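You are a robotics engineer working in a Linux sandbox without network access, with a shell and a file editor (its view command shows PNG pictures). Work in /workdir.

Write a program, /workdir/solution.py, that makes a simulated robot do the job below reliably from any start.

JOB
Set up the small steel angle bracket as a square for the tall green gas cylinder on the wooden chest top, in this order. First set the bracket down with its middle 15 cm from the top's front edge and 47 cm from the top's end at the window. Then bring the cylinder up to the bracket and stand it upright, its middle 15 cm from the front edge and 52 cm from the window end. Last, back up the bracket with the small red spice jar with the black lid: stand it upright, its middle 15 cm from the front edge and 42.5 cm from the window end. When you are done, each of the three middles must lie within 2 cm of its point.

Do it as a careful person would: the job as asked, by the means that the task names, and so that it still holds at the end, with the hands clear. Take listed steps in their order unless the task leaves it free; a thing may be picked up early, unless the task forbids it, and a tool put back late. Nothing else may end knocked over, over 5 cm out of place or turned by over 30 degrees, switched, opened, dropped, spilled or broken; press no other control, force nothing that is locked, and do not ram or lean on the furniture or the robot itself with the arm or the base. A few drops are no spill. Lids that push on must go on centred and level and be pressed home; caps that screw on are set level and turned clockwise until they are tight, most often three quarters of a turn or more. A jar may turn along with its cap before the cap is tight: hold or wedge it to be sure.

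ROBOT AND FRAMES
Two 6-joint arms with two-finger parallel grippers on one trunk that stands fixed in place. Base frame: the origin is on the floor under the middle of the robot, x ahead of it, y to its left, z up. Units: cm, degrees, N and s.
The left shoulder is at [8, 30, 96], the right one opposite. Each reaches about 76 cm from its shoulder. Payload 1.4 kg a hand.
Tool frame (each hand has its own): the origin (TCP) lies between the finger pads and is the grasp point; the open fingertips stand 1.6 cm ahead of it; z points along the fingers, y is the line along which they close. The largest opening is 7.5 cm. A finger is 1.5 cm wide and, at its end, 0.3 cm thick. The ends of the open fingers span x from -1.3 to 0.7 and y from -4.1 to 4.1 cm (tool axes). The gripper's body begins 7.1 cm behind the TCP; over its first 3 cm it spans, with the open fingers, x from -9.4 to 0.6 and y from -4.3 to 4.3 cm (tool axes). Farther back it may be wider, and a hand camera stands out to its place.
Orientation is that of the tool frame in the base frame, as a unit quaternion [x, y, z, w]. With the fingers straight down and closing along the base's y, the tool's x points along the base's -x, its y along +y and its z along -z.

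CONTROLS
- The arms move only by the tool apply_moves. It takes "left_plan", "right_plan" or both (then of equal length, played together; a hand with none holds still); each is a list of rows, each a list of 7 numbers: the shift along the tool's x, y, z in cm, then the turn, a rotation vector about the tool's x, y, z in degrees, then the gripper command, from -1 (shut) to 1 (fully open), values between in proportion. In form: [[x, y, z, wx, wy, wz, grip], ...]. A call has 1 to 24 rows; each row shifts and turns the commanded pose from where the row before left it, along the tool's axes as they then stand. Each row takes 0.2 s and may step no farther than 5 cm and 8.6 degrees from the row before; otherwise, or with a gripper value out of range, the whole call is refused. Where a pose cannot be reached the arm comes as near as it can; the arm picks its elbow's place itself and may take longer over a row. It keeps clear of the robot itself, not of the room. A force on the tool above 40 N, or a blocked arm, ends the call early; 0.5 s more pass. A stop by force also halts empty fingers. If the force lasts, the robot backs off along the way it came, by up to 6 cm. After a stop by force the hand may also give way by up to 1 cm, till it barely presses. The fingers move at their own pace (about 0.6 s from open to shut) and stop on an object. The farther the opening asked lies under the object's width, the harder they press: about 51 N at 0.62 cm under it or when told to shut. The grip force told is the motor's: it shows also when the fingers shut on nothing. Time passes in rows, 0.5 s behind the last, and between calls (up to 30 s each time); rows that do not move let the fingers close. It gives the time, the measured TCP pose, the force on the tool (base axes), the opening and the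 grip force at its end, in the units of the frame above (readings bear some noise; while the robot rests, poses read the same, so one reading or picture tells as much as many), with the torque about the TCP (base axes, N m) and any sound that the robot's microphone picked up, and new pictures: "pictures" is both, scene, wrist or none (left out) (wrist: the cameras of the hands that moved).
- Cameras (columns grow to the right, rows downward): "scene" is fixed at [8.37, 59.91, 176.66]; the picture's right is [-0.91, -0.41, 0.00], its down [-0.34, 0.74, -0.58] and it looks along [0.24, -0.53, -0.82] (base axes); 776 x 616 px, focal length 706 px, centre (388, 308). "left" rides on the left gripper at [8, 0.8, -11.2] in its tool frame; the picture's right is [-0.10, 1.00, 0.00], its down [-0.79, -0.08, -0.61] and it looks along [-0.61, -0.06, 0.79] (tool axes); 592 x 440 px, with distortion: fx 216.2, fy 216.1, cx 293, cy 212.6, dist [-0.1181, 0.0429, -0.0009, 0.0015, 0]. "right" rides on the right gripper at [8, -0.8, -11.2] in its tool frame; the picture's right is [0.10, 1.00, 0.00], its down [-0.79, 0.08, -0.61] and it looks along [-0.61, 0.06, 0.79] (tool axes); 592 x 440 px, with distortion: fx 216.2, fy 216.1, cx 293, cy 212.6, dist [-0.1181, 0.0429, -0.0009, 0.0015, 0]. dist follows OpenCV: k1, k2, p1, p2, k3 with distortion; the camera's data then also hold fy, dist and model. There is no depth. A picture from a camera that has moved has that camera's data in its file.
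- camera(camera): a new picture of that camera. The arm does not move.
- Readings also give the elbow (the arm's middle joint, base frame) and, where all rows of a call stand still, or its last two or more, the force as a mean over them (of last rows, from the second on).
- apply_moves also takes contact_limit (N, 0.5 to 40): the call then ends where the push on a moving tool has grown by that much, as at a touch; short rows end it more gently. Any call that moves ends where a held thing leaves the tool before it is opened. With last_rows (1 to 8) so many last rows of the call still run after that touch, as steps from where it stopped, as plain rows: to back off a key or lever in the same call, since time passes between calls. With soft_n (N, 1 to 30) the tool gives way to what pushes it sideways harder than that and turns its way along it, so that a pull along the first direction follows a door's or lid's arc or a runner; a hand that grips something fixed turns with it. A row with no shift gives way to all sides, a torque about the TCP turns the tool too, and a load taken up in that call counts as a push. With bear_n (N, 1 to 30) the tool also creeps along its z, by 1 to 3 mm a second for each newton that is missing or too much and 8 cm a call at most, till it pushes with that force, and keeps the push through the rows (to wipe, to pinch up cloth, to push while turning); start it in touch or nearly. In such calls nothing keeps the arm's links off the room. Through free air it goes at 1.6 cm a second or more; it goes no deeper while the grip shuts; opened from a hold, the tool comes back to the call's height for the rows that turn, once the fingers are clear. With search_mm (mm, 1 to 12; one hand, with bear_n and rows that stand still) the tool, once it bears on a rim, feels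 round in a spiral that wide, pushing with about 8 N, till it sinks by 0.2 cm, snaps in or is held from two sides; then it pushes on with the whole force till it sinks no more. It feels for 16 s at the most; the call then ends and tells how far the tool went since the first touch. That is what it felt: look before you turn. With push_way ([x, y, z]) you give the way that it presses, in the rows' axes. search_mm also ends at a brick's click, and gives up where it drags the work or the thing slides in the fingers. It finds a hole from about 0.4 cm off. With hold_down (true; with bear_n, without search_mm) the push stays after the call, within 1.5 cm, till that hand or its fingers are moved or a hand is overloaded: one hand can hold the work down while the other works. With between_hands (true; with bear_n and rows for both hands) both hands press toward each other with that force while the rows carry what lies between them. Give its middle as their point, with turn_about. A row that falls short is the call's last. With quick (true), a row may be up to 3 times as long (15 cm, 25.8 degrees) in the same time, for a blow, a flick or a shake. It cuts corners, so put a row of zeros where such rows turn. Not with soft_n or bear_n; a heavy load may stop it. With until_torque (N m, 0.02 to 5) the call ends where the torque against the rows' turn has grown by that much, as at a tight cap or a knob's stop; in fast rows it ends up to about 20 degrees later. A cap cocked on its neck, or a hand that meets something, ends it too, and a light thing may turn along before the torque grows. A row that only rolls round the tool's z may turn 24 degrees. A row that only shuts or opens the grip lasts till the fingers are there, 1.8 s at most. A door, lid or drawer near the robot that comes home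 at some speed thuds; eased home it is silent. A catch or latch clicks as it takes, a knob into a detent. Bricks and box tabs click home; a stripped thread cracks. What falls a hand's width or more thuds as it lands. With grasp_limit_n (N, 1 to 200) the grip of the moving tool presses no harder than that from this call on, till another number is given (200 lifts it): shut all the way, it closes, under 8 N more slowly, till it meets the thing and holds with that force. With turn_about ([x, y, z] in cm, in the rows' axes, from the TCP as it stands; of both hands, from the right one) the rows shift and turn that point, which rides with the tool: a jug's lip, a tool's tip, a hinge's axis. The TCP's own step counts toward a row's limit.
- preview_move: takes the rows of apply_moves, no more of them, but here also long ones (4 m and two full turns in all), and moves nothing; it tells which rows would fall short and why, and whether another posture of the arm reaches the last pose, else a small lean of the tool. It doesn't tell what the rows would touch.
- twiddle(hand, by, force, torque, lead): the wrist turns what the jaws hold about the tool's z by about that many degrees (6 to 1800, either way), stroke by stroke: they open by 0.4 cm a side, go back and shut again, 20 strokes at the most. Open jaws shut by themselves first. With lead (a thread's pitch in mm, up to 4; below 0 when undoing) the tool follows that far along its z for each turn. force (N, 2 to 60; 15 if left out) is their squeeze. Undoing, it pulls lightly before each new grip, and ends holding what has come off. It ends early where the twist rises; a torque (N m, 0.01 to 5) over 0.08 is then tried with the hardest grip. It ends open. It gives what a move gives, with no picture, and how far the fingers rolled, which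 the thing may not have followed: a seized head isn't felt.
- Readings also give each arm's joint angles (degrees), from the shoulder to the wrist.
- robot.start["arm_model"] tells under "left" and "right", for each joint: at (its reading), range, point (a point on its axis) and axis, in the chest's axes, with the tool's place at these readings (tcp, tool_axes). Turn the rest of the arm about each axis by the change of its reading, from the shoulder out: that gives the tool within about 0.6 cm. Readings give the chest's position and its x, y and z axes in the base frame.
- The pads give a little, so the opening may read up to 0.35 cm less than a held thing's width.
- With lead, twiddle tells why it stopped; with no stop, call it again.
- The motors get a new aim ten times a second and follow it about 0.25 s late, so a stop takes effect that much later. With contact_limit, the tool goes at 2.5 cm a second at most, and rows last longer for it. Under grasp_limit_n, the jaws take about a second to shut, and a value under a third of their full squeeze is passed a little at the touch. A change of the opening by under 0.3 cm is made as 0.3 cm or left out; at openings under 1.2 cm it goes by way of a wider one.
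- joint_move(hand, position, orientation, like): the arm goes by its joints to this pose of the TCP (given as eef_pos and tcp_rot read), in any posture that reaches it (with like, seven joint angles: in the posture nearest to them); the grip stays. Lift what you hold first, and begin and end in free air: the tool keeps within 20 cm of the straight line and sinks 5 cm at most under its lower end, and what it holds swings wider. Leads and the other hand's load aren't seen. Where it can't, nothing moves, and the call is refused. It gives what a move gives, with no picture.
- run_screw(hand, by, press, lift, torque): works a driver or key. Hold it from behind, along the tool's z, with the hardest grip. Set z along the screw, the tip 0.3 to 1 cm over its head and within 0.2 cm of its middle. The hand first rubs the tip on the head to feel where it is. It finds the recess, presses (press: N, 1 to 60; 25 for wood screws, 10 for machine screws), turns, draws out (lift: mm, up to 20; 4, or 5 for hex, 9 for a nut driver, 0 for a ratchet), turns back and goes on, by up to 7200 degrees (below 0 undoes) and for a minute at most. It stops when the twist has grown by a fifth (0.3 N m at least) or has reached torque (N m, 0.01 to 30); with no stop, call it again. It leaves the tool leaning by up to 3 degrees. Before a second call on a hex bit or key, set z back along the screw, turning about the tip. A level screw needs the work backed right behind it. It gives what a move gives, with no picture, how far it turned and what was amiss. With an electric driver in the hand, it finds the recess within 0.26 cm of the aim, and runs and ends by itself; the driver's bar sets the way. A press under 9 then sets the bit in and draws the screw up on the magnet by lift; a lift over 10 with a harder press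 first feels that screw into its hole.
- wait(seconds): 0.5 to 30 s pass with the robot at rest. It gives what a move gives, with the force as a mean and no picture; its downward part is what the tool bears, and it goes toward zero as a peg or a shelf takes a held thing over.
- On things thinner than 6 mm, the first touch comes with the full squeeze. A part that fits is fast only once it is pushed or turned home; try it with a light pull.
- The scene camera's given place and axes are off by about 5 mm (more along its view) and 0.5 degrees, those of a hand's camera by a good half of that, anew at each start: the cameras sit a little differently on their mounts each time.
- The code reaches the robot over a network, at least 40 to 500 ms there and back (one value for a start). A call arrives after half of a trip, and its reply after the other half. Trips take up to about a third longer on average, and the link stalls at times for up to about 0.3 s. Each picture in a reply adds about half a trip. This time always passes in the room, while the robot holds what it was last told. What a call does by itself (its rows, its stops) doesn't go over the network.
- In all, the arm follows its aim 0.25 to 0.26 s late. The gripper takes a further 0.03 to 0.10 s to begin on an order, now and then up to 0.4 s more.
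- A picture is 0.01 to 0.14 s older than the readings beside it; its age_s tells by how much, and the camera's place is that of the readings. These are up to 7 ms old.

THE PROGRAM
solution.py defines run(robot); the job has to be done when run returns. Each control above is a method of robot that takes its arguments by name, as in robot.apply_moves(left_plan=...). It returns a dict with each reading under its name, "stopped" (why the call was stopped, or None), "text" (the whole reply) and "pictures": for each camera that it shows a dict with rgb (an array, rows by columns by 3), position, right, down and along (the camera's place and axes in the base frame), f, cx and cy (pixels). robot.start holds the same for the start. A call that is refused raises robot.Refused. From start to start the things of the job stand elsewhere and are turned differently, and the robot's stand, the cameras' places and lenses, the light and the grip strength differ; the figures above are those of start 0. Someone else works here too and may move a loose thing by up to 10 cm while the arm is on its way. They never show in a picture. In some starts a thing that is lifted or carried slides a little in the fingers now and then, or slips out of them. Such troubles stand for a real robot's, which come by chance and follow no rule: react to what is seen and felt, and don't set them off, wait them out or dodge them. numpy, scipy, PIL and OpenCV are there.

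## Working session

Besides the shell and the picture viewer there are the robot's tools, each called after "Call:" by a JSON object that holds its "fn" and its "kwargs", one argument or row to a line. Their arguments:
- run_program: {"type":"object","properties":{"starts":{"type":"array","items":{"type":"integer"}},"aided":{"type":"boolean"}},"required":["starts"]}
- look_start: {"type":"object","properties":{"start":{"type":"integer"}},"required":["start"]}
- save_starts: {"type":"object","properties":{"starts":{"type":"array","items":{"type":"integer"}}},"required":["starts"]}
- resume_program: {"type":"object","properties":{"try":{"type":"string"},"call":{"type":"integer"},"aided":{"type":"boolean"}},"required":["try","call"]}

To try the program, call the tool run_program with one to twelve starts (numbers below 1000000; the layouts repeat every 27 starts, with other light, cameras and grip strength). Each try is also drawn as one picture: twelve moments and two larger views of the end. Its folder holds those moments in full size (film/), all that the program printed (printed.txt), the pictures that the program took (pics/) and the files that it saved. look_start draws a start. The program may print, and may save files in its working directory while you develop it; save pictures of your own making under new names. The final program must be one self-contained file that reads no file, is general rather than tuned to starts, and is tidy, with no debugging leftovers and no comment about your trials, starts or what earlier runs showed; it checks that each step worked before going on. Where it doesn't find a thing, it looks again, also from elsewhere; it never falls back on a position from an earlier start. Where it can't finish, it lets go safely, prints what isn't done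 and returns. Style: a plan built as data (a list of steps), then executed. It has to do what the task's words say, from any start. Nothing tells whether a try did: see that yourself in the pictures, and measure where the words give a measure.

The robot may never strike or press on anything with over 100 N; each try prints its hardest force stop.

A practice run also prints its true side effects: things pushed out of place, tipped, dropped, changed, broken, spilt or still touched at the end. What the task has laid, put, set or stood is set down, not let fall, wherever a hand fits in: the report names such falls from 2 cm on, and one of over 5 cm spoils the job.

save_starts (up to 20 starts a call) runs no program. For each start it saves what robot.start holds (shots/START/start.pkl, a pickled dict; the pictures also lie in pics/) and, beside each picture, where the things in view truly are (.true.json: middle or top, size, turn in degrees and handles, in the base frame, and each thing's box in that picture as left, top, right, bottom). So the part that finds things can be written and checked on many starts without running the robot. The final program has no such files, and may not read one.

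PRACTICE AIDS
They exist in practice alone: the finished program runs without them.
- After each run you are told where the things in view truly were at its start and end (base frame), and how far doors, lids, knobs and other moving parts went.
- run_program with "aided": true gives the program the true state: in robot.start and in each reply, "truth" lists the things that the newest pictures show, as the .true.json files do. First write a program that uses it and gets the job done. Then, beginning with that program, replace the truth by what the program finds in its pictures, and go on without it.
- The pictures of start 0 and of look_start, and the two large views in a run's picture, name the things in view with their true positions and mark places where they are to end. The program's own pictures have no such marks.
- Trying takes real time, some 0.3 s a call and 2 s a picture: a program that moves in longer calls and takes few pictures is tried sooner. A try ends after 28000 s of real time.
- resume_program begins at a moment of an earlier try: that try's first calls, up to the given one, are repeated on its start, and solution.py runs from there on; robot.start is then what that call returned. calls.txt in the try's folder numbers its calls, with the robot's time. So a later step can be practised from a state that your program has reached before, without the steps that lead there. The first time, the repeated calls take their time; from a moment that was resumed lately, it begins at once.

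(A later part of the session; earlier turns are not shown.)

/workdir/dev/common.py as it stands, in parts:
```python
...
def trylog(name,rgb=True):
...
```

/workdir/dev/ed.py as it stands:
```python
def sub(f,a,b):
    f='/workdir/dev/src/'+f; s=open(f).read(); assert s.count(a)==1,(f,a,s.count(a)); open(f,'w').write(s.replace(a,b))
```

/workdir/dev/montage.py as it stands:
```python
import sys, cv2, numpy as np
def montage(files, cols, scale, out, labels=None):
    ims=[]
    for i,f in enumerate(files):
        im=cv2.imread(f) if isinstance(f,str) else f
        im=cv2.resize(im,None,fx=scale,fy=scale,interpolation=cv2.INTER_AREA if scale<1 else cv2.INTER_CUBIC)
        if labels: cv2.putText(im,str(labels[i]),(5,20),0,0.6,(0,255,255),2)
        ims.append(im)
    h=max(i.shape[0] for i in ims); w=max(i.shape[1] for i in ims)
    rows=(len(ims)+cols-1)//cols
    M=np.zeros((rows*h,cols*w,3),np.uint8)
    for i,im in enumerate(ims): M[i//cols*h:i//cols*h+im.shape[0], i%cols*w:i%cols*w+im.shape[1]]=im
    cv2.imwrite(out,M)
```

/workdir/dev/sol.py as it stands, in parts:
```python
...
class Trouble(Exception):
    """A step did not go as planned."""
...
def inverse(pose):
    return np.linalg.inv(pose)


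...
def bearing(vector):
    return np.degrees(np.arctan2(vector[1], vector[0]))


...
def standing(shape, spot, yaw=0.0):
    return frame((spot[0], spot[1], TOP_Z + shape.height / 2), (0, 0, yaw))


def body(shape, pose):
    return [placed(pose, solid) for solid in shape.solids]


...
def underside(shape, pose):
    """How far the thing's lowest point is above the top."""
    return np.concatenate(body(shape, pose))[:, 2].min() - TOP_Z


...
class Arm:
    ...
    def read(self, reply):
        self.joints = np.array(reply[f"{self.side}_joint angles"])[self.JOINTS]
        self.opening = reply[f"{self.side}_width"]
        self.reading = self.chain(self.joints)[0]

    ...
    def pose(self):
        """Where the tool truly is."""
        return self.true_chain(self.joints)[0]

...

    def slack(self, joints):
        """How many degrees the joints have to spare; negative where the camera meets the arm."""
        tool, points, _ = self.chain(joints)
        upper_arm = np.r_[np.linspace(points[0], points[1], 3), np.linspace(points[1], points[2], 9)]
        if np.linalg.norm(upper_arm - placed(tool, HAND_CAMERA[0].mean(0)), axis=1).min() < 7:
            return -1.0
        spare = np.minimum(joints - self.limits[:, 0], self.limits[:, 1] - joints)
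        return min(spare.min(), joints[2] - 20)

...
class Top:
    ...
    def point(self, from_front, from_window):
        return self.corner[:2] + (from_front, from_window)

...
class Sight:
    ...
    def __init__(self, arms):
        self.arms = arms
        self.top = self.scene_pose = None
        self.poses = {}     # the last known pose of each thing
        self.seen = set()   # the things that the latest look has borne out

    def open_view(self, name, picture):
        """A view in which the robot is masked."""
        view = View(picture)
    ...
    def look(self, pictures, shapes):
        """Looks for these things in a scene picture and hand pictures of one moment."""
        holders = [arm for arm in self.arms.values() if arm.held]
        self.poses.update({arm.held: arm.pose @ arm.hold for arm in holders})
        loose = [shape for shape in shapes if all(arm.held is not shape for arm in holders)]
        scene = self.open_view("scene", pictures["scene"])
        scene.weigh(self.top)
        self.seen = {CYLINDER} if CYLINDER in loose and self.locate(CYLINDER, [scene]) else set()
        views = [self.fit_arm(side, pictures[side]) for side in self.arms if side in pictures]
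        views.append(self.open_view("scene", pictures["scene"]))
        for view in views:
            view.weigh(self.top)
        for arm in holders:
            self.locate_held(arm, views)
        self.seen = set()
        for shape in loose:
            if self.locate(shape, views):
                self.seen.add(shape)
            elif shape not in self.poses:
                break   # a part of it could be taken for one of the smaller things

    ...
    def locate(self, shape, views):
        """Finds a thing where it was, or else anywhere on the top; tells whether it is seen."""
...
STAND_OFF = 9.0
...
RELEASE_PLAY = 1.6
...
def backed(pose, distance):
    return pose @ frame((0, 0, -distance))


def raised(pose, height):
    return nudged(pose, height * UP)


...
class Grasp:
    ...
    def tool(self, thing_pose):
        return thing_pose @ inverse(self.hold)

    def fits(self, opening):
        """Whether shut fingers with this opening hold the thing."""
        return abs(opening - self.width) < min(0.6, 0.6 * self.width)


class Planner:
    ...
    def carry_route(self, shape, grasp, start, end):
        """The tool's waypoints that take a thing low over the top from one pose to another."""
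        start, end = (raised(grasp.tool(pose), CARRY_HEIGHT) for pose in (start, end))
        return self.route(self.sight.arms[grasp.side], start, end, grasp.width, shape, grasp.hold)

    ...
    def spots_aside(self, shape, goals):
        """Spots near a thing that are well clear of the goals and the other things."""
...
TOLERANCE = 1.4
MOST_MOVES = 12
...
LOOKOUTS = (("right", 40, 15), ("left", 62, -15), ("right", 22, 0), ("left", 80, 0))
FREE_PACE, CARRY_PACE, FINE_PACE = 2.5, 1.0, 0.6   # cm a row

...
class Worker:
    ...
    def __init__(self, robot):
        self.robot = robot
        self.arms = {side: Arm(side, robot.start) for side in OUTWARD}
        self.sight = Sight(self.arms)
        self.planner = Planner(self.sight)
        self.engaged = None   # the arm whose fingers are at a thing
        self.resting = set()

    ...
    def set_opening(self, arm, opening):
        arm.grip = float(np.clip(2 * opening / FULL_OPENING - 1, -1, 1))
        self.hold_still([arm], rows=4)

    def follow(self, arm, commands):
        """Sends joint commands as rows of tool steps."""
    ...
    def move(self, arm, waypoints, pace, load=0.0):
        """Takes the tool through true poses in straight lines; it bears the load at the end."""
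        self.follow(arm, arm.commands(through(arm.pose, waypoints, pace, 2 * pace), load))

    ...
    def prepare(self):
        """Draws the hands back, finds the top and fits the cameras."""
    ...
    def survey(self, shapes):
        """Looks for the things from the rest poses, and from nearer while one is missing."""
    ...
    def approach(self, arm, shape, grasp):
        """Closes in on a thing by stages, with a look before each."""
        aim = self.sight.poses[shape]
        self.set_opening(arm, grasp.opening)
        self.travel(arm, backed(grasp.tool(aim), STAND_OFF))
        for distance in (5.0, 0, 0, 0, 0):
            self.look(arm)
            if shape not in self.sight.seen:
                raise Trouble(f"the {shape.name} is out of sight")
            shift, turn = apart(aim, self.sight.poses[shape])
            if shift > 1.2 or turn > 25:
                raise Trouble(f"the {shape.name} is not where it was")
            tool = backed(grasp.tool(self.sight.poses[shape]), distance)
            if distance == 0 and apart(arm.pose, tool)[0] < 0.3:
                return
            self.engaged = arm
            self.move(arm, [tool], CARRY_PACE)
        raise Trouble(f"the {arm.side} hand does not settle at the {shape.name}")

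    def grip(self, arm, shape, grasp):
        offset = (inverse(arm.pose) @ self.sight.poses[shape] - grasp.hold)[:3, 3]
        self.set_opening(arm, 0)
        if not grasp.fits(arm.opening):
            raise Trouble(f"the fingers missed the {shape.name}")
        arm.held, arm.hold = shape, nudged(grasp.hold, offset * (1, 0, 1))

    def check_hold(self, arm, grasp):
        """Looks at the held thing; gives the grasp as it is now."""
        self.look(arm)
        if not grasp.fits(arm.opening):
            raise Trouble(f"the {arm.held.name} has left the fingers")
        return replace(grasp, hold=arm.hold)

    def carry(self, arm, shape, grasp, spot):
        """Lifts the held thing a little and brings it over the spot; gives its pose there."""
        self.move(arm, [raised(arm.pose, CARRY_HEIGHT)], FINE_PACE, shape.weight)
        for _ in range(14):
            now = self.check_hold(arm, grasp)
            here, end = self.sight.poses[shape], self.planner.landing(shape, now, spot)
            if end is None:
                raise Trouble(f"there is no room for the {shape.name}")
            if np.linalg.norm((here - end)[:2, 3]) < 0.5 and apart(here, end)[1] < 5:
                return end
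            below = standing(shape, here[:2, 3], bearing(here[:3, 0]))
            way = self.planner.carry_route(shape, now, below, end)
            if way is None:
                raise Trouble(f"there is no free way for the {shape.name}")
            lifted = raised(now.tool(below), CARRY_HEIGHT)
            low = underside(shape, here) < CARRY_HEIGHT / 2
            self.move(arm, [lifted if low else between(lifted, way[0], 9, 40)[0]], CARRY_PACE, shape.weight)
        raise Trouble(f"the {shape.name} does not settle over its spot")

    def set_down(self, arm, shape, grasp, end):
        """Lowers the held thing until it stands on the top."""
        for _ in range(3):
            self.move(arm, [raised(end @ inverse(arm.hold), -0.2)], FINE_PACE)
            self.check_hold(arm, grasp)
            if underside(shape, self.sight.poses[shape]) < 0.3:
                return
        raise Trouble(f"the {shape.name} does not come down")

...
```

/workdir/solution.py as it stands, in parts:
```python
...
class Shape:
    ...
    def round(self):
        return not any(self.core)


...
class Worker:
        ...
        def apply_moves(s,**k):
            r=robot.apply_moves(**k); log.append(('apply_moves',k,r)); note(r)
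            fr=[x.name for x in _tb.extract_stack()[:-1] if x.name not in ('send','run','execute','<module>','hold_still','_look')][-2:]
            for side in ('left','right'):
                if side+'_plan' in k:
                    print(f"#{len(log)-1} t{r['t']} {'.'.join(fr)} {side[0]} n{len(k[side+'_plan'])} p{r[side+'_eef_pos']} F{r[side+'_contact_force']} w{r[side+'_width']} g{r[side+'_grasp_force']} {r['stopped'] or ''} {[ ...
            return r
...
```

View /workdir/runs/012_start114/film.png

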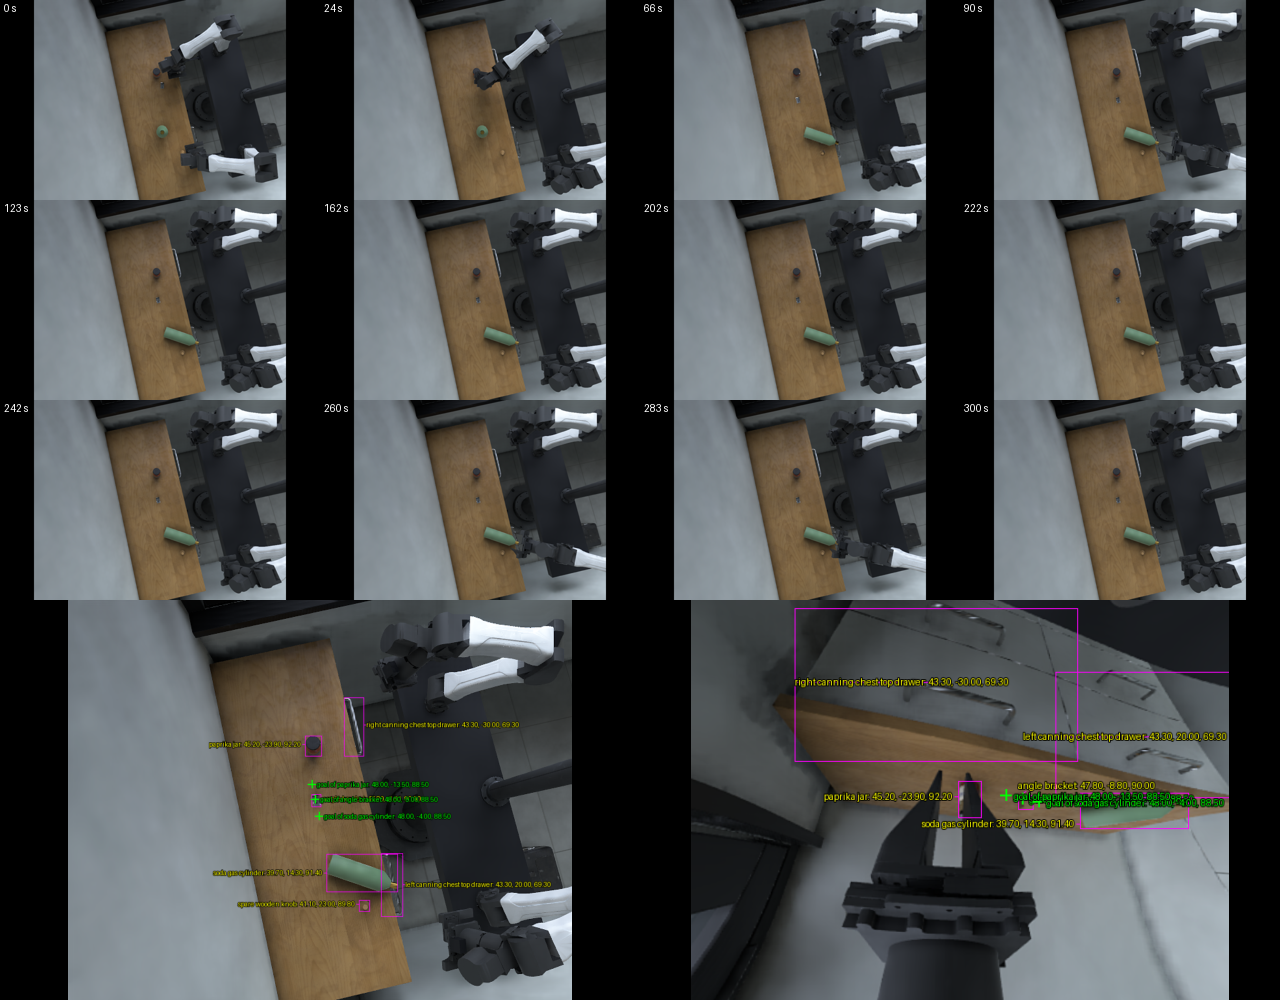

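```bash
cd /workdir; cut -c1-230 runs/012_start108/trace.txt | head -40; echo; cut -c1-230 runs/012_start5/trace.txt | sed -n 20,75p
```

```text
#1 t1.4 move.follow l n4 p[26.51, 29.8, 97.76] F[1.2, 0.0, -1.7] w7.5 g0.0  
#2 t2.9 move.follow r n4 p[25.93, -24.54, 97.57] F[-0.2, -1.1, -2.6] w7.5 g0.1  
#3 t4.6 move.follow l n5 p[21.89, 31.99, 102.06] F[0.9, -2.1, 0.3] w7.5 g0.1  
#4 t6.2 move.follow r n5 p[21.88, -31.96, 102.04] F[0.0, 0.3, 1.0] w7.5 g0.0  
#5 t7.1 _run_code.prepare l n1 p[21.88, 32.0, 102.05] F[1.9, -0.7, 1.0] w7.5 g0.0  
#5 t7.1 _run_code.prepare r n1 p[21.88, -31.96, 102.03] F[1.1, 0.6, 2.7] w7.5 g0.2  
#6 t8.4 survey.look l n1 p[21.88, 32.0, 102.05] F[1.0, -1.0, 0.8] w7.5 g0.0  
#6 t8.4 survey.look r n1 p[21.87, -31.96, 102.02] F[1.1, 0.2, 1.0] w7.5 g0.1  
      lerr[-0.57 1.71 0.51][1.62 -1.99 -0.61] rerr[-0.34 1.61 -0.20][-0.85 0.61 2.17]
      cyli e[-0.09 -0.01 0.00] @[44.1, 12.8, 98.2] jar e[-0.13 -0.03 0.05] @[44.7, -17.5, 92.2] brac e[0.02 -0.08 0.00] y-3 @[42.0, -10.2, 90.0] knob e[-0.07 -0.30 0.00]
#7 t12.0 approach.set_opening r n4 p[21.79, -31.96, 101.96] F[2.4, 0.7, 2.3] w2.22 g0.1  
#8 t14.9 move.follow r n11 p[36.52, -11.21, 98.53] F[-2.8, -3.8, -2.4] w2.22 g0.1  
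#9 t15.7 approach.look r n1 p[36.53, -11.2, 98.54] F[-1.3, -2.9, -1.5] w2.22 g0.0  
      rerr[-0.32 1.19 -0.29][-2.22 0.79 1.89]
      cyli e[-0.09 0.01 0.00] @[44.1, 12.8, 98.2] jar e[-0.07 -0.01 0.05] @[44.7, -17.5, 92.2] brac e[0.06 0.01 0.00] y-4 @[42.0, -10.2, 90.0]
#10 t17.6 move.follow r n4 p[38.5, -11.17, 95.13] F[-0.6, 1.2, 1.1] w2.22 g0.1  
#11 t18.5 approach.look r n1 p[38.49, -11.17, 95.13] F[-0.4, 0.6, 2.1] w2.22 g0.0  
      rerr[-0.37 1.29 -0.20][-2.15 0.80 2.19]
      cyli e[-0.15 -0.02 0.00] @[44.1, 12.8, 98.2] jar e[-0.07 -0.01 0.05] @[44.7, -17.5, 92.2] brac e[-0.00 -0.01 0.00] y-0 @[49.3, -4.0, 90.0]
#12 t22.0 move.follow r n9 p[33.26, -10.85, 102.31] F[-0.4, -2.4, -4.5] w2.22 g0.0  
#13 t24.7 move.follow r n10 p[22.3, -33.64, 102.07] F[-0.4, 1.0, -1.3] w2.22 g0.0  
#14 t25.6 survey.look l n1 p[21.82, 31.98, 102.0] F[0.9, -1.4, 0.8] w7.5 g0.1  
#14 t25.6 survey.look r n1 p[22.38, -33.66, 102.18] F[-0.8, 0.0, -1.8] w2.22 g0.1  
      lerr[-0.58 1.71 0.48][1.55 -1.92 -0.53] rerr[-0.36 1.66 -0.20][-0.69 0.60 1.96]
      cyli e[-0.10 -0.02 0.00] @[44.1, 12.8, 98.2] jar e[-0.10 -0.05 0.05] @[44.7, -17.5, 92.2] brac e[-0.03 -0.06 0.00] y-3 @[49.3, -4.0, 90.0] knob e[-0.07 -0.30 0.00]
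#15 t28.0 approach.set_opening l n4 p[21.81, 31.98, 101.99] F[1.6, -0.2, 1.9] w7.5 g0.1  
#16 t30.7 move.follow l n10 p[37.17, 15.96, 103.16] F[0.7, 0.6, 2.1] w7.5 g0.0  
#17 t31.5 approach.look l n1 p[37.17, 15.97, 103.15] F[0.1, 1.0, 2.2] w7.5 g0.1  
      lerr[-0.73 1.36 0.76][0.48 -2.31 0.20]
      cyli e[-0.12 -0.03 0.00] @[44.1, 12.8, 98.2] jar e[-0.10 -0.05 0.05] @[44.7, -17.5, 92.2] brac e[0.02 -0.13 0.00] y-3 @[49.3, -4.0, 90.0]
#18 t33.4 move.follow l n4 p[40.79, 14.49, 101.68] F[1.4, -0.8, -0.4] w7.5 g0.1  
#19 t34.3 approach.look l n1 p[40.79, 14.5, 101.68] F[-2.1, 0.8, 0.0] w7.5 g0.1  
      lerr[-0.75 1.40 0.72][0.62 -2.21 0.22]
      cyli e[-0.12 0.11 0.00] @[44.1, 12.8, 98.2] jar e[-0.10 -0.01 0.05] @[44.7, -17.5, 92.2] brac e[0.17 -0.16 0.00] y-1 @[49.3, -4.0, 90.0]
#20 t36.3 move.follow l n5 p[44.62, 13.02, 99.15] F[-4.1, 1.0, -2.3] w7.5 g0.0  
#21 t37.2 approach.look l n1 p[44.62, 13.03, 99.15] F[-3.6, 1.9, -1.7] w7.5 g0.1  
      lerr[-0.80 1.36 0.70][0.55 -2.14 0.06]
      cyli e[-0.16 0.11 0.00] @[44.1, 12.8, 98.2] jar e[-0.11 -0.00 0.05] @[44.7, -17.5, 92.2] brac e[0.21 -0.35 0.00] y-2 @[49.3, -4.0, 90.0]
#22 t39.1 grip.set_opening l n4 p[44.72, 12.98, 99.23] F[-2.6, -0.7, 0.0] w5.73 g50.4  
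#23 t41.2 move.follow l n7 p[44.73, 12.89, 100.5] F[-0.9, 0.2, -10.2] w5.73 g50.9  

#12 t20.6 move.follow r n6 p[49.92, -16.36, 90.04] F[-1.4, 0.1, 1.2] w3.81 g0.1  
#13 t21.5 approach.look r n1 p[49.92, -16.27, 90.06] F[-3.6, -1.1, 0.1] w3.81 g0.0  
      rerr[-0.01 -0.37 0.77][3.85 -1.32 -0.97]
      cyli e[-0.01 0.03 0.00] @[55.6, 10.4, 98.2] jar e[-0.09 -0.18 0.05] @[55.1, -23.3, 92.2] brac e[0.08 -0.03 0.00] y-1 @[51.1, -15.6, 90.0]
#14 t23.7 grip.set_opening r n4 p[50.06, -16.2, 90.08] F[-4.3, -1.6, -0.3] w1.9 g55.5  
#15 t25.8 move.follow r n7 p[50.08, -16.25, 91.29] F[0.2, 0.3, -2.7] w1.9 g56.4  
#16 t26.6 check_hold.look r n1 p[50.13, -16.25, 91.39] F[-0.6, -0.1, -2.0] w1.9 g56.1  
      rerr[0.02 -0.35 0.73][3.92 -1.30 -0.93] hold[-1.09 0.00 1.77] lean0.2 under1.28
      cyli e[-0.01 0.03 0.00] @[55.6, 10.4, 98.2] jar e[-0.07 -0.20 0.05] @[55.1, -23.3, 92.2] brac* e[0.16 0.07 -0.01] y2 @[51.1, -15.4, 91.3]
#17 t29.2 move.follow r n8 p[53.49, -12.76, 92.25] F[-4.4, -2.9, -0.2] w1.9 g55.9  
#18 t30.0 check_hold.look r n1 p[53.49, -12.76, 92.27] F[-3.8, -3.4, -0.8] w1.9 g55.8  
      rerr[0.05 -0.21 0.57][4.21 -1.37 -1.03] hold[-1.09 0.00 1.77] lean0.6 under2.02
      cyli e[-0.01 0.03 0.00] @[55.6, 10.4, 98.2] jar e[-0.14 -0.04 0.05] @[55.1, -23.3, 92.2] brac* e[0.16 0.12 -0.06] y2 @[54.7, -12.3, 92.1]
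#19 t32.6 move.follow r n8 p[56.45, -9.02, 92.21] F[-4.7, -3.7, -1.9] w1.96 g50.2  
#20 t33.5 check_hold.look r n1 p[56.45, -9.01, 92.22] F[-3.7, -4.2, -0.6] w1.89 g56.1  
      rerr[0.04 -0.12 0.39][4.61 -1.32 -0.98] hold[-1.09 0.00 1.77] lean0.4 under1.76
      cyli e[-0.03 0.06 0.00] @[55.6, 10.4, 98.2] jar e[-0.14 0.03 0.05] @[55.1, -23.3, 92.2] brac* e[0.23 -0.04 0.67] y-1 TILT6 @[57.7, -8.8, 91.1]
#21 t36.0 move.follow r n8 p[57.01, -9.16, 91.17] F[3.5, 2.6, 5.2] w1.89 g55.7  
#22 t36.8 check_hold.look r n1 p[57.02, -9.16, 91.17] F[4.1, 1.2, 5.4] w1.89 g56.3  
      rerr[-0.05 0.01 0.45][4.58 -1.33 -0.45] hold[-1.09 0.00 1.77] lean1.7 under0.82
      cyli e[-0.03 0.04 0.00] @[55.6, 10.4, 98.2] jar e[-0.16 -0.03 0.05] @[55.1, -23.3, 92.2] brac* e[0.13 -0.09 0.77] y0 TILT5 @[58.3, -8.8, 90.1]
#23 t38.2 move.follow r n2 p[57.02, -9.17, 91.14] F[3.3, 3.7, 6.0] w1.89 g56.4  
#24 t39.0 check_hold.look r n1 p[57.02, -9.16, 91.12] F[-0.1, 0.9, 5.3] w1.89 g55.5  
      rerr[-0.00 0.03 0.52][4.64 -1.53 -0.46] hold[-1.09 0.00 1.77] lean2.0 under0.80
      cyli e[-0.02 0.01 0.00] @[55.6, 10.4, 98.2] jar e[-0.16 -0.03 0.05] @[55.1, -23.3, 92.2] brac* e[0.15 -0.08 0.76] y-0 TILT4 @[58.3, -8.8, 90.1]
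#25 t40.5 move.follow r n2 p[57.06, -9.11, 91.13] F[-6.3, -2.8, 3.5] w1.89 g56.0  
#26 t41.3 check_hold.look r n1 p[57.06, -9.12, 91.14] F[-5.6, -3.2, 4.3] w1.89 g56.0  
      rerr[-0.01 -0.03 0.46][4.53 -1.51 -0.58] hold[-1.09 0.00 1.77] lean1.5 under0.83
      cyli e[-0.03 0.06 0.00] @[55.6, 10.4, 98.2] jar e[-0.16 -0.03 0.05] @[55.1, -23.3, 92.2] brac* e[0.20 -0.07 0.77] y-0 TILT5 @[58.3, -8.8, 90.1]
#27 t42.6 move.follow r n2 p[57.15, -9.13, 91.17] F[-7.9, -2.1, 5.7] w1.89 g56.3  
#28 t44.3 let_go.set_opening r n4 p[56.98, -9.14, 89.86] F[-2.3, 0.1, 4.5] w3.49 g0.0  
#29 t46.9 move.follow r n10 p[51.07, -9.29, 94.3] F[5.0, 2.2, -0.1] w3.49 g0.0  
#30 t50.8 move.follow r n16 p[21.19, -31.41, 100.95] F[0.3, 2.3, -4.0] w3.49 g0.1  
#31 t51.7 survey.look l n1 p[21.84, 31.97, 101.83] F[-0.2, -0.2, -0.6] w7.5 g0.1  
#31 t51.7 survey.look r n1 p[21.19, -31.42, 100.96] F[-0.1, 2.5, -1.9] w3.49 g0.1  
      lerr[0.56 -0.11 -0.53][0.08 1.37 -0.19] rerr[0.52 -0.37 0.78][3.11 -3.44 -1.13]
      cyli e[-0.02 0.04 0.00] @[55.6, 10.4, 98.2] jar e[-0.09 -0.10 0.05] @[55.1, -23.3, 92.2] brac e[-0.01 -0.04 0.00] y-1 @[58.3, -8.8, 90.0] knob e[-0.10 -0.24 0.00]
#32 t54.0 approach.set_opening l n4 p[21.84, 31.97, 101.82] F[1.1, -0.1, 0.4] w7.5 g0.0  
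#33 t57.5 move.follow l n14 p[48.35, 13.11, 105.35] F[-4.1, 1.6, -2.5] w7.5 g0.0  
#34 t58.3 approach.look l n1 p[48.35, 13.11, 105.36] F[-3.1, 1.1, -2.6] w7.5 g0.0  
      lerr[0.60 0.24 -0.83][1.24 1.34 0.40]
      cyli e[-0.01 0.03 0.00] @[55.6, 10.4, 98.2] jar e[-0.19 -0.10 0.05] @[55.1, -23.3, 92.2] brac e[-0.06 -0.04 0.00] y2 @[58.3, -8.8, 90.0]
#35 t60.3 move.follow l n5 p[51.69, 11.23, 103.45] F[-1.6, 1.1, -0.6] w7.5 g0.0  
#36 t61.1 approach.look l n1 p[51.69, 11.24, 103.45] F[-2.6, 2.7, -1.0] w7.5 g0.1  
      lerr[0.67 0.28 -0.87][1.27 1.28 0.50]
      cyli e[0.07 0.11 0.00] @[55.6, 10.4, 98.2] jar e[-0.15 -0.04 0.05] @[55.1, -23.3, 92.2] brac e[0.00 0.03 0.00] y1 @[58.3, -8.8, 90.0]
#37 t63.1 move.follow l n5 p[55.6, 9.74, 101.01] F[-7.8, 2.6, -1.6] w7.5 g0.1  
#38 t64.0 approach.look l n1 p[55.63, 9.72, 100.99] F[-3.9, 0.8, -2.1] w7.5 g0.1  
      lerr[0.63 0.23 -0.86][1.28 1.30 0.27]
      cyli e[0.00 0.27 0.00] @[55.6, 10.4, 98.2] jar e[-0.15 -0.04 0.05] @[55.1, -23.3, 92.2] brac e[0.02 0.07 0.00] y1 @[58.3, -8.8, 90.0]
#39 t65.2 move.follow l n1 p[55.71, 9.93, 100.91] F[-2.3, 0.9, -0.5] w7.5 g0.0  
#40 t66.0 approach.look l n1 p[55.71, 9.94, 100.91] F[-2.2, 0.0, 0.6] w7.5 g0.0  
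      lerr[0.63 0.19 -0.79][1.21 1.23 0.16]
      cyli e[0.03 0.39 0.00] @[55.6, 10.4, 98.2] jar e[-0.06 0.03 0.05] @[55.1, -23.3, 92.2] brac e[0.17 0.11 0.00] y2 @[58.3, -8.8, 90.0]
#41 t67.3 move.follow l n1 p[55.8, 10.37, 100.76] F[4.8, -3.1, 2.3] w7.5 g0.1  
#42 t68.2 approach.look l n1 p[55.8, 10.4, 100.74] F[3.5, -1.3, 1.3] w7.5 g0.0  
```

```bash
cd /workdir/dev; export OMP_NUM_THREADS=1 OPENBLAS_NUM_THREADS=1; sed -n 30,38p ../runs/012_start114/calls.txt | cut -c1-200; python - <<'E'
from common import *
L=trylog('012_start114',rgb=False)
rows=L[33][1]['left_plan']; print(np.round(rows,2)); print(L[33][2]['text'])
open('/workdir/solution.py','w').write('''
ROWS=%r
def show(tag,r):
    t=[(x['centre'],x['tilt']) for x in r.get('truth') or [] if 'cyl' in x['name']]
    print(tag,r['t'],r['left_eef_pos'],r['left_contact_force'],r['left_width'],r['left_grasp_force'],r['stopped'],t)
def run(robot):
    r=robot.apply_moves(left_plan=ROWS,pictures='both'); show('lift',r)
    for i in range(2):
        r=robot.apply_moves(left_plan=[[0]*6+[-1]],pictures='both'); show('wait',r)
    r=robot.apply_moves(left_plan=[[0]*6+[0.95]]*4,pictures='both'); show('open',r)
    r=robot.apply_moves(left_plan=[[0,0,-1,0,0,0,0.95]]*9,pictures='both'); show('back',r)
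'''%(rows,))
E
```

```text
30 49.6 s apply_moves
31 50.4 s apply_moves
32 52.2 s apply_moves
33 55.1 s apply_moves
34 58.4 s apply_moves
35 60.1 s apply_moves
36 62.7 s apply_moves
37 65.9 s apply_moves
38 66.6 s apply_moves
[[-1.36 -0.11 -0.18  0.09 -2.39 -0.11 -1.  ]
 [-1.46 -0.05 -0.16  0.06 -2.6  -0.07 -1.  ]
 [-1.5  -0.03 -0.15  0.04 -2.68 -0.06 -1.  ]
 [-1.53 -0.02 -0.14  0.04 -2.71 -0.05 -1.  ]
 [-1.25 -0.01 -0.65  0.01 -0.67 -0.01 -1.  ]
 [-0.47 -0.   -0.19  0.   -0.   -0.   -1.  ]
 [-0.47 -0.   -0.19  0.   -0.   -0.   -1.  ]]
t: 55.1
left_eef_pos: [51.69, 7.26, 108.21]
left_tcp_rot: [0.177, 0.789, -0.134, 0.572]
left_contact_force: [0.2, -0.2, 0.3]
left_wrist_torque: [0.05, -0.06, 0.07]
left_width: 1.38
left_grasp_force: 59.3
left_joint angles: [26.7, 5.3, 0.0, 104.0, -1.3, 90.9, 0.8]
left_elbow: [9.99, 28.0, 122.28]
right_eef_pos: [22.28, -32.57, 102.26]
right_tcp_rot: [-0.101, 0.962, 0.02, 0.253]
right_contact_force: [0.1, 0.3, 0.4]
right_wrist_torque: [0.0, 0.01, 0.0]
right_width: 1.75
right_grasp_force: 0.1
right_joint angles: [-15.2, -38.8, 0.0, 121.9, 70.0, 77.7, -24.2]
right_elbow: [-8.02, -26.21, 116.6]
left joints allow a turn about the tool's z of: [120.0, -110.0]
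chest position: [-0.01, -0.0, 96.01]
chest axes: [[1.0, 0.0, 0.0], [0.0, 1.0, 0.0], [0.0, 0.0, 1.0]]
stopped in row 7 (left hand): the held thing left the tool; the commanded pose is now the measured one
```

Call:
{"fn": "resume_program", "kwargs": {
  "try": "012_start114",
  "call": 32,
  "aided": true
}}

```text
start 114: the program ran to its end; ended at 61 s after 5 calls; force stops 0; side effects: none; picture: runs/013_start114/film.png
truly, at the start (base frame, cm): angle bracket middle [43.6, -16.5, 90.0], turned 74.0 degrees; canning chest top top [50.0, -5.0, 88.5], turned -90.0 degrees; soda gas cylinder middle [49.4, 8.3, 98.2], turned -96.0 degrees; paprika jar middle [45.2, -23.9, 92.2], turned -1.0 degrees; spare wooden knob middle [41.1, 23.0, 89.8], turned 90.0 degrees; left canning chest top drawer middle [43.3, 20.0, 69.3], slid to 0.0 (shut 0.0, open 17.5); right canning chest top drawer middle [43.3, -30.0, 69.3], slid to 0.0 (shut 0.0, open 17.5)
truly, at the end (base frame, cm): angle bracket middle [47.8, -8.8, 90.0], turned 90.0 degrees; canning chest top top [50.0, -5.0, 88.5], turned -90.0 degrees; soda gas cylinder middle [49.3, 8.3, 98.2], turned -94.0 degrees; paprika jar middle [45.2, -23.9, 92.2], turned -1.0 degrees; spare wooden knob middle [41.1, 23.0, 89.8], turned 90.0 degrees; right canning chest top drawer middle [43.3, -30.0, 69.3], slid to 0.0 (shut 0.0, open 17.5); left canning chest top drawer middle [43.3, 20.0, 69.3], slid to 0.0 (shut 0.0, open 17.5)
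truly, parts that move: left canning chest top drawer slides from 0 (shut) to 175 (open) mm: 0 at the start, 0 to 0 on the way, 0 at the end; right canning chest top drawer slides from 0 (shut) to 175 (open) mm: 0 at the start, 0 to 0 on the way, 0 at the end
lift 54.9 [51.46, 7.3, 108.14] [-0.5, 0.1, 0.4] 1.4 58.9 stopped in row 7 (left hand): the held thing left the tool; the commanded pose is now the measured one [([49.3, 8.3, 98.2], 0)]
wait 55.8 [51.46, 7.3, 108.15] [-0.2, -0.1, -0.2] 1.4 58.9 None [([49.3, 8.3, 98.2], 0)]
wait 56.6 [51.46, 7.3, 108.15] [0.0, -0.1, 0.4] 1.4 58.9 None [([49.3, 8.3, 98.2], 0)]
open 58.4 [51.45, 7.27, 108.15] [-0.3, -0.6, -0.6] 7.31 0.1 None [([49.3, 8.3, 98.2], 0)]
back 60.8 [43.94, 10.87, 111.05] [4.1, -2.2, 2.5] 7.31 0.1 None [([49.3, 8.3, 98.2], 0)]
```

```bash
cd /workdir/dev; ls ../runs/013_start114/pics ../runs/013_start114/film; python - <<'E'
import cv2,glob
from montage import montage
fs=sorted(glob.glob('/workdir/runs/013_start114/pics/*_left.png'))
montage([cv2.imread(f) for f in fs[:6]],3,1,'/tmp/m3.png')
E
```

```text
../runs/013_start114/film:
00_0s.png
01_6s.png
02_16s.png
03_21s.png
04_27s.png
05_39s.png
06_45s.png
07_55s.png
08_56s.png
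09_57s.png
10_61s.png
11_61s.png

../runs/013_start114/pics:
043_left.json
043_left.png
043_scene.json
043_scene.png
044_left.json
044_left.png
044_scene.json
044_scene.png
045_left.json
045_left.png
045_scene.json
045_scene.png
046_left.json
046_left.png
046_scene.json
046_scene.png
047_left.json
047_left.png
047_scene.json
047_scene.png
```

View /tmp/m3.png

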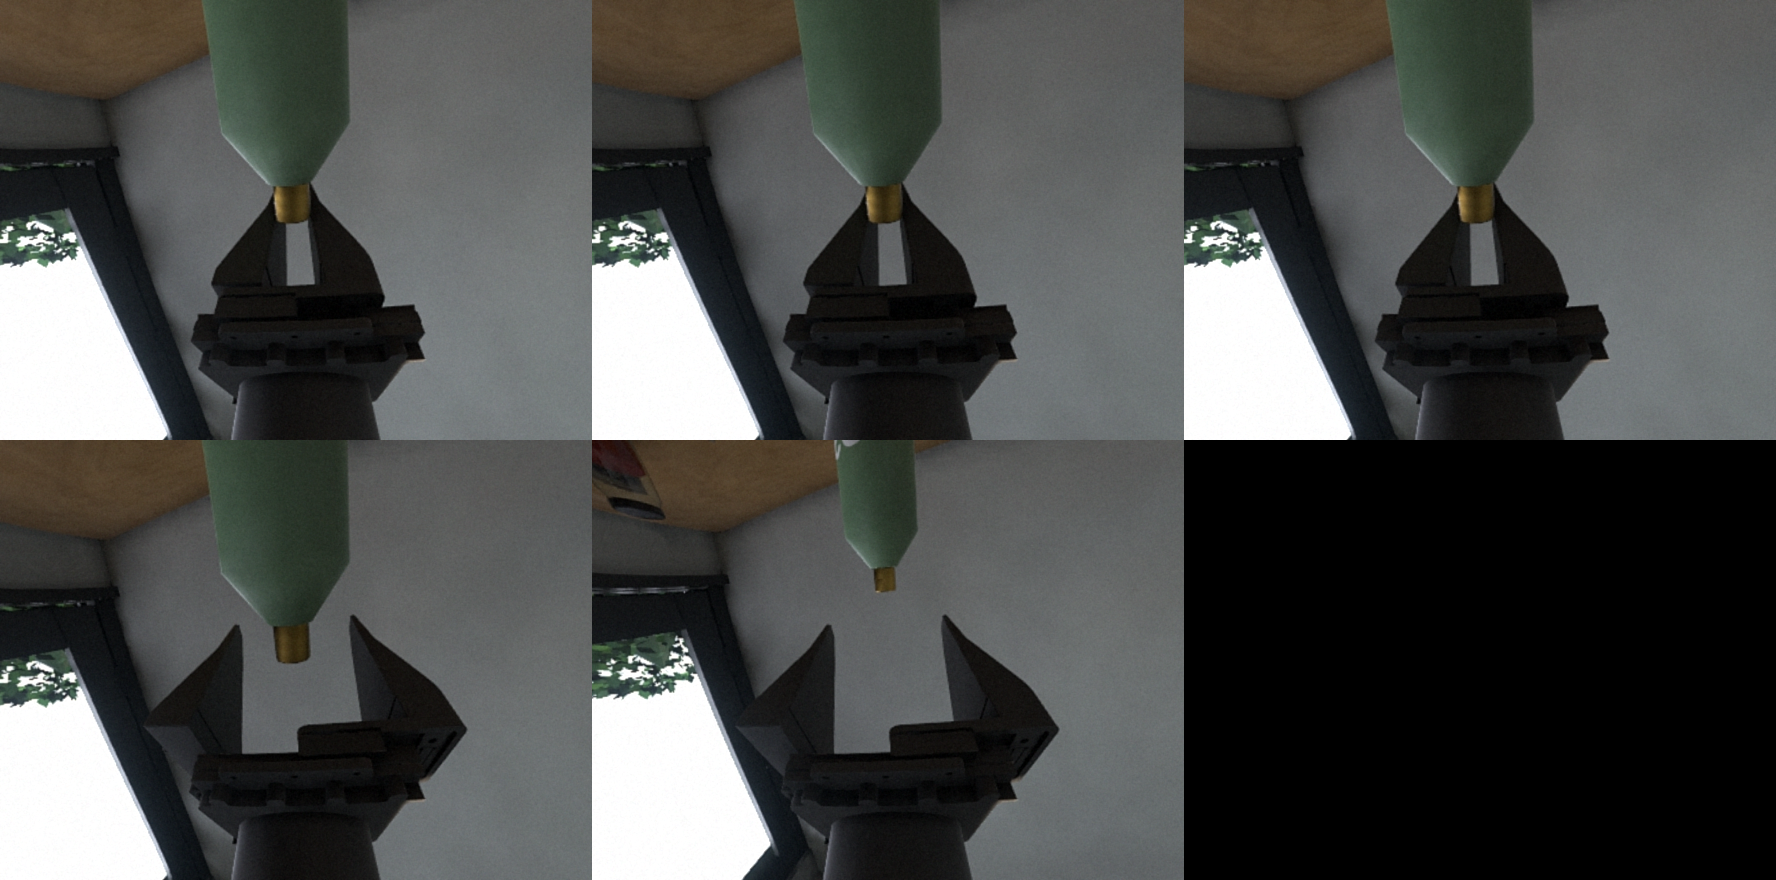

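```bash
cd /workdir/dev; export OMP_NUM_THREADS=1 OPENBLAS_NUM_THREADS=1; python - <<'E'
from ed import sub
sub('2_arm.py','''    def slack(self, joints):''','''    def relax(self):
        """The joint commands with which the arm stops bearing and pressing where it is."""
        self.load, self.bias = 0.0, np.zeros(6)
        return list(np.linspace(self.command, self.joints, 4)[1:])

    def slack(self, joints):''')
sub('4_sight.py','''        self.seen = set()
        for shape in loose:
            if self.locate(shape, views):
''','''        for shape in loose:
            if shape in self.seen or self.locate(shape, views):
''')
s=open('src/6_work.py').read()
a=s.index('    def set_down(self'); b=s.index('def run(robot):')
s=s[:a]+'''    def set_down(self, arm, grasp, end):
        """Lowers the held thing until it is seen on the top or the top stops it."""
        for _ in range(4):
            height = arm.reading[2, 3]
            self.move(arm, [raised(end @ inverse(arm.hold), -0.2)], HELD_PACE)
            self.check_hold(arm, grasp)
            if underside(arm.held, self.sight.poses[arm.held]) < 0.3 or arm.reading[2, 3] > height - 0.2:
                break
        self.part_with(arm)

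    def part_with(self, arm):
        """From now on the held thing counts as standing under the hand."""
        self.sight.poses[arm.held], arm.held = below(arm.held, arm.pose @ arm.hold), None

    def let_go(self):
        """Opens the fingers that are at a thing, with the thing on the top, and draws them out."""
        grasp = self.engaged
        if grasp is None:
            return
        arm = self.arms[grasp.side]
        if arm.held and grasp.fits(arm.opening):
            self.set_down(arm, grasp, below(arm.held, arm.pose @ arm.hold))
        elif arm.held:
            self.part_with(arm)
        if arm.grip == -1:
            self.follow(arm, arm.relax())
            self.set_opening(arm, max(arm.opening, grasp.width) + RELEASE_PLAY)
        self.engaged = None
        self.move(arm, [backed(arm.pose, STAND_OFF)], NEAR_PACE)

    def bring(self, shape, spot, grasp):
        arm = self.arms[grasp.side]
        self.approach(arm, shape, grasp)
        self.grip(arm, shape, grasp)
        self.set_down(arm, grasp, self.carry(arm, shape, grasp, spot))

    # ------------------------------------------------------------ the plan

    def goal(self, step):
        return self.sight.top.point(step.from_front, step.from_window)

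    def miss(self, step):
        """How far a step's thing was last seen from its point."""
        return np.linalg.norm(self.sight.poses[step.shape][:2, 3] - self.goal(step))

    def advance(self, plan, step):
        """Does a step, or else clears away a later thing that forestalls or blocks it.

        Tells whether it was the step itself.
        """
        later = plan[plan.index(step) + 1:]
        early = [other.shape for other in reversed(later) if self.miss(other) < 2 * TOLERANCE]
        moves = [] if early else [(step.shape, self.goal(step))]
        ends = np.array([self.goal(step), self.sight.poses[step.shape][:2, 3]])

        def nearness(shape):
            return np.linalg.norm(ends - self.sight.poses[shape][:2, 3], axis=1).min()

        for shape in early or sorted((other.shape for other in later), key=nearness):
            moves += [(shape, spot) for spot in self.planner.spots_aside(shape, map(self.goal, plan))]
        for shape, spot in moves:
            grasp = self.planner.grasp(shape, spot)
            if grasp:
                self.bring(shape, spot, grasp)
                return shape is step.shape
        raise Trouble(f"the {step.shape.name} cannot be brought to its point")

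    def execute(self, plan):
        """Works through the plan, checking all that is done after each move; gives the open steps."""
        self.prepare()
        done, undone = [], plan
        for count in range(MOST_MOVES + 3):
            try:
                self.let_go()
                self.survey([step.shape for step in plan])
                done = list(itertools.takewhile(lambda step: self.miss(step) <= TOLERANCE, done))
                undone = plan[len(done):]
                if not undone or count >= MOST_MOVES:
                    break
                if self.advance(plan, undone[0]):
                    done.append(undone[0])
            except (Trouble, ValueError) as trouble:
                print(f"Trying again: {trouble}.")
        return undone


'''+s[b:]
open('src/6_work.py','w').write(s)
sub('6_work.py','FREE_PACE, CARRY_PACE, FINE_PACE = 2.5, 1.0, 0.6 ','FREE_PACE, NEAR_PACE, HELD_PACE = 2.5, 1.0, 0.5 ')
sub('6_work.py','''self.engaged = None   # the arm whose fingers are at a thing''','''self.engaged = None   # the Grasp whose fingers are at a thing''')
sub('6_work.py','''            self.engaged = arm
            self.move(arm, [tool], CARRY_PACE)''','''            self.engaged = grasp
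            self.move(arm, [tool], NEAR_PACE)''')
sub('6_work.py','CARRY_HEIGHT)], FINE_PACE, shape.weight)','CARRY_HEIGHT)], HELD_PACE, shape.weight)')
sub('6_work.py','[0]], CARRY_PACE, shape.weight)','[0]], HELD_PACE, shape.weight)')
sub('6_work.py','''            below = standing(shape, here[:2, 3], bearing(here[:3, 0]))
            way = self.planner.carry_route(shape, now, below, end)
''','''            way = self.planner.carry_route(shape, now, below(shape, here), end)
''')
sub('6_work.py','now.tool(below), CARRY','now.tool(below(shape, here)), CARRY')
sub('1_shapes.py','''def body(shape, pose):''','''def below(shape, pose):
    """A thing standing straight under where it hangs."""
    return standing(shape, pose[:2, 3], bearing(pose[:3, 0]))


def body(shape, pose):''')
E
python build.py devlog.py; grep -n "CARRY_PACE\|FINE_PACE\|open_steps" sol.py; R="011_start3 011_start8 011_start11 012_start5 012_start109 012_start112 012_start115"; python replay.py $R
```

```text
1253 lines
011_start3 gas cylinder:0.30/0.087 spice jar:0.23/0.154 angle bracket:0.33/0.158

011_start8 gas cylinder:0.28/0.091 spice jar:0.20/0.111 angle bracket:0.31/0.136
# 29 cyli [-0.02  0.02  0.00] jar?[-0.15  0.01  0.05] brac [-0.04  0.13  0.00] y   3
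011_start11 gas cylinder:0.30/0.246 spice jar:0.47/0.273 angle bracket:0.42/0.272
# 41 cyli [-0.17  0.18  0.00] jar?[-0.02  0.26  0.05] brac*[-0.20  0.37  0.02] y   2 lean 0.1/0
012_start5 gas cylinder:0.60/0.213 spice jar:0.50/0.189 angle bracket:0.80/0.332
# 20 cyli [-0.01  0.02  0.00] jar [-0.15  0.01  0.05] brac*[ 0.23 -0.05  0.67] y  -1 lean 0.4/6
# 22 cyli [-0.01  0.02  0.00] jar [-0.16 -0.03  0.05] brac*[ 0.13 -0.10  0.77] y   0 lean 1.7/5
# 24 cyli [-0.01  0.02  0.00] jar [-0.16 -0.03  0.05] brac*[ 0.16 -0.09  0.76] y  -0 lean 2.0/4
# 26 cyli [-0.01  0.02  0.00] jar [-0.15 -0.02  0.05] brac*[ 0.20 -0.07  0.77] y  -0 lean 1.5/5
# 51 cyli*[ 0.09  0.59  0.06] lean 0.6/0 jar [-0.03  0.50  0.05] brac [ 0.21  0.40  0.00] y  -2
012_start109 gas cylinder:0.31/0.181 spice jar:0.33/0.179 angle bracket:0.37/0.237

012_start112 gas cylinder:0.17/0.066 spice jar:0.67/0.248 angle bracket:0.39/0.199
# 44 cyli*[ 0.06  0.16 -0.00] lean 0.1/1 jar [-0.17  0.65  0.05] brac [ 0.19  0.25  0.00] y  -5
012_start115 gas cylinder:0.28/0.157 spice jar:0.36/0.210 angle bracket:0.52/0.280
# 16 cyli [-0.15  0.10  0.00] jar?[-0.12  0.33  0.05] brac [ 0.07  0.48  0.00] y   1
# 18 cyli [-0.15  0.10  0.00] jar?[-0.12  0.33  0.05] brac [ 0.10  0.50  0.00] y   2
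# 21 cyli [-0.08  0.05  0.00] jar?[-0.12  0.33  0.05] brac*[ 0.22  0.39  0.05] y   2 lean 0.3/0
# 23 cyli [-0.08  0.05  0.00] jar?[-0.12  0.33  0.05] brac*[ 0.30  0.27  0.07] y   2 lean 0.8/1
# 25 cyli [-0.08  0.05  0.00] jar?[-0.12  0.33  0.05] brac*[ 0.38  0.10 -0.01] y   2 lean 0.3/0
# 75 cyli [-0.08 -0.03  0.00] jar [-0.14  0.02  0.05] brac?[ 0.32  0.24  0.00] y   2
```

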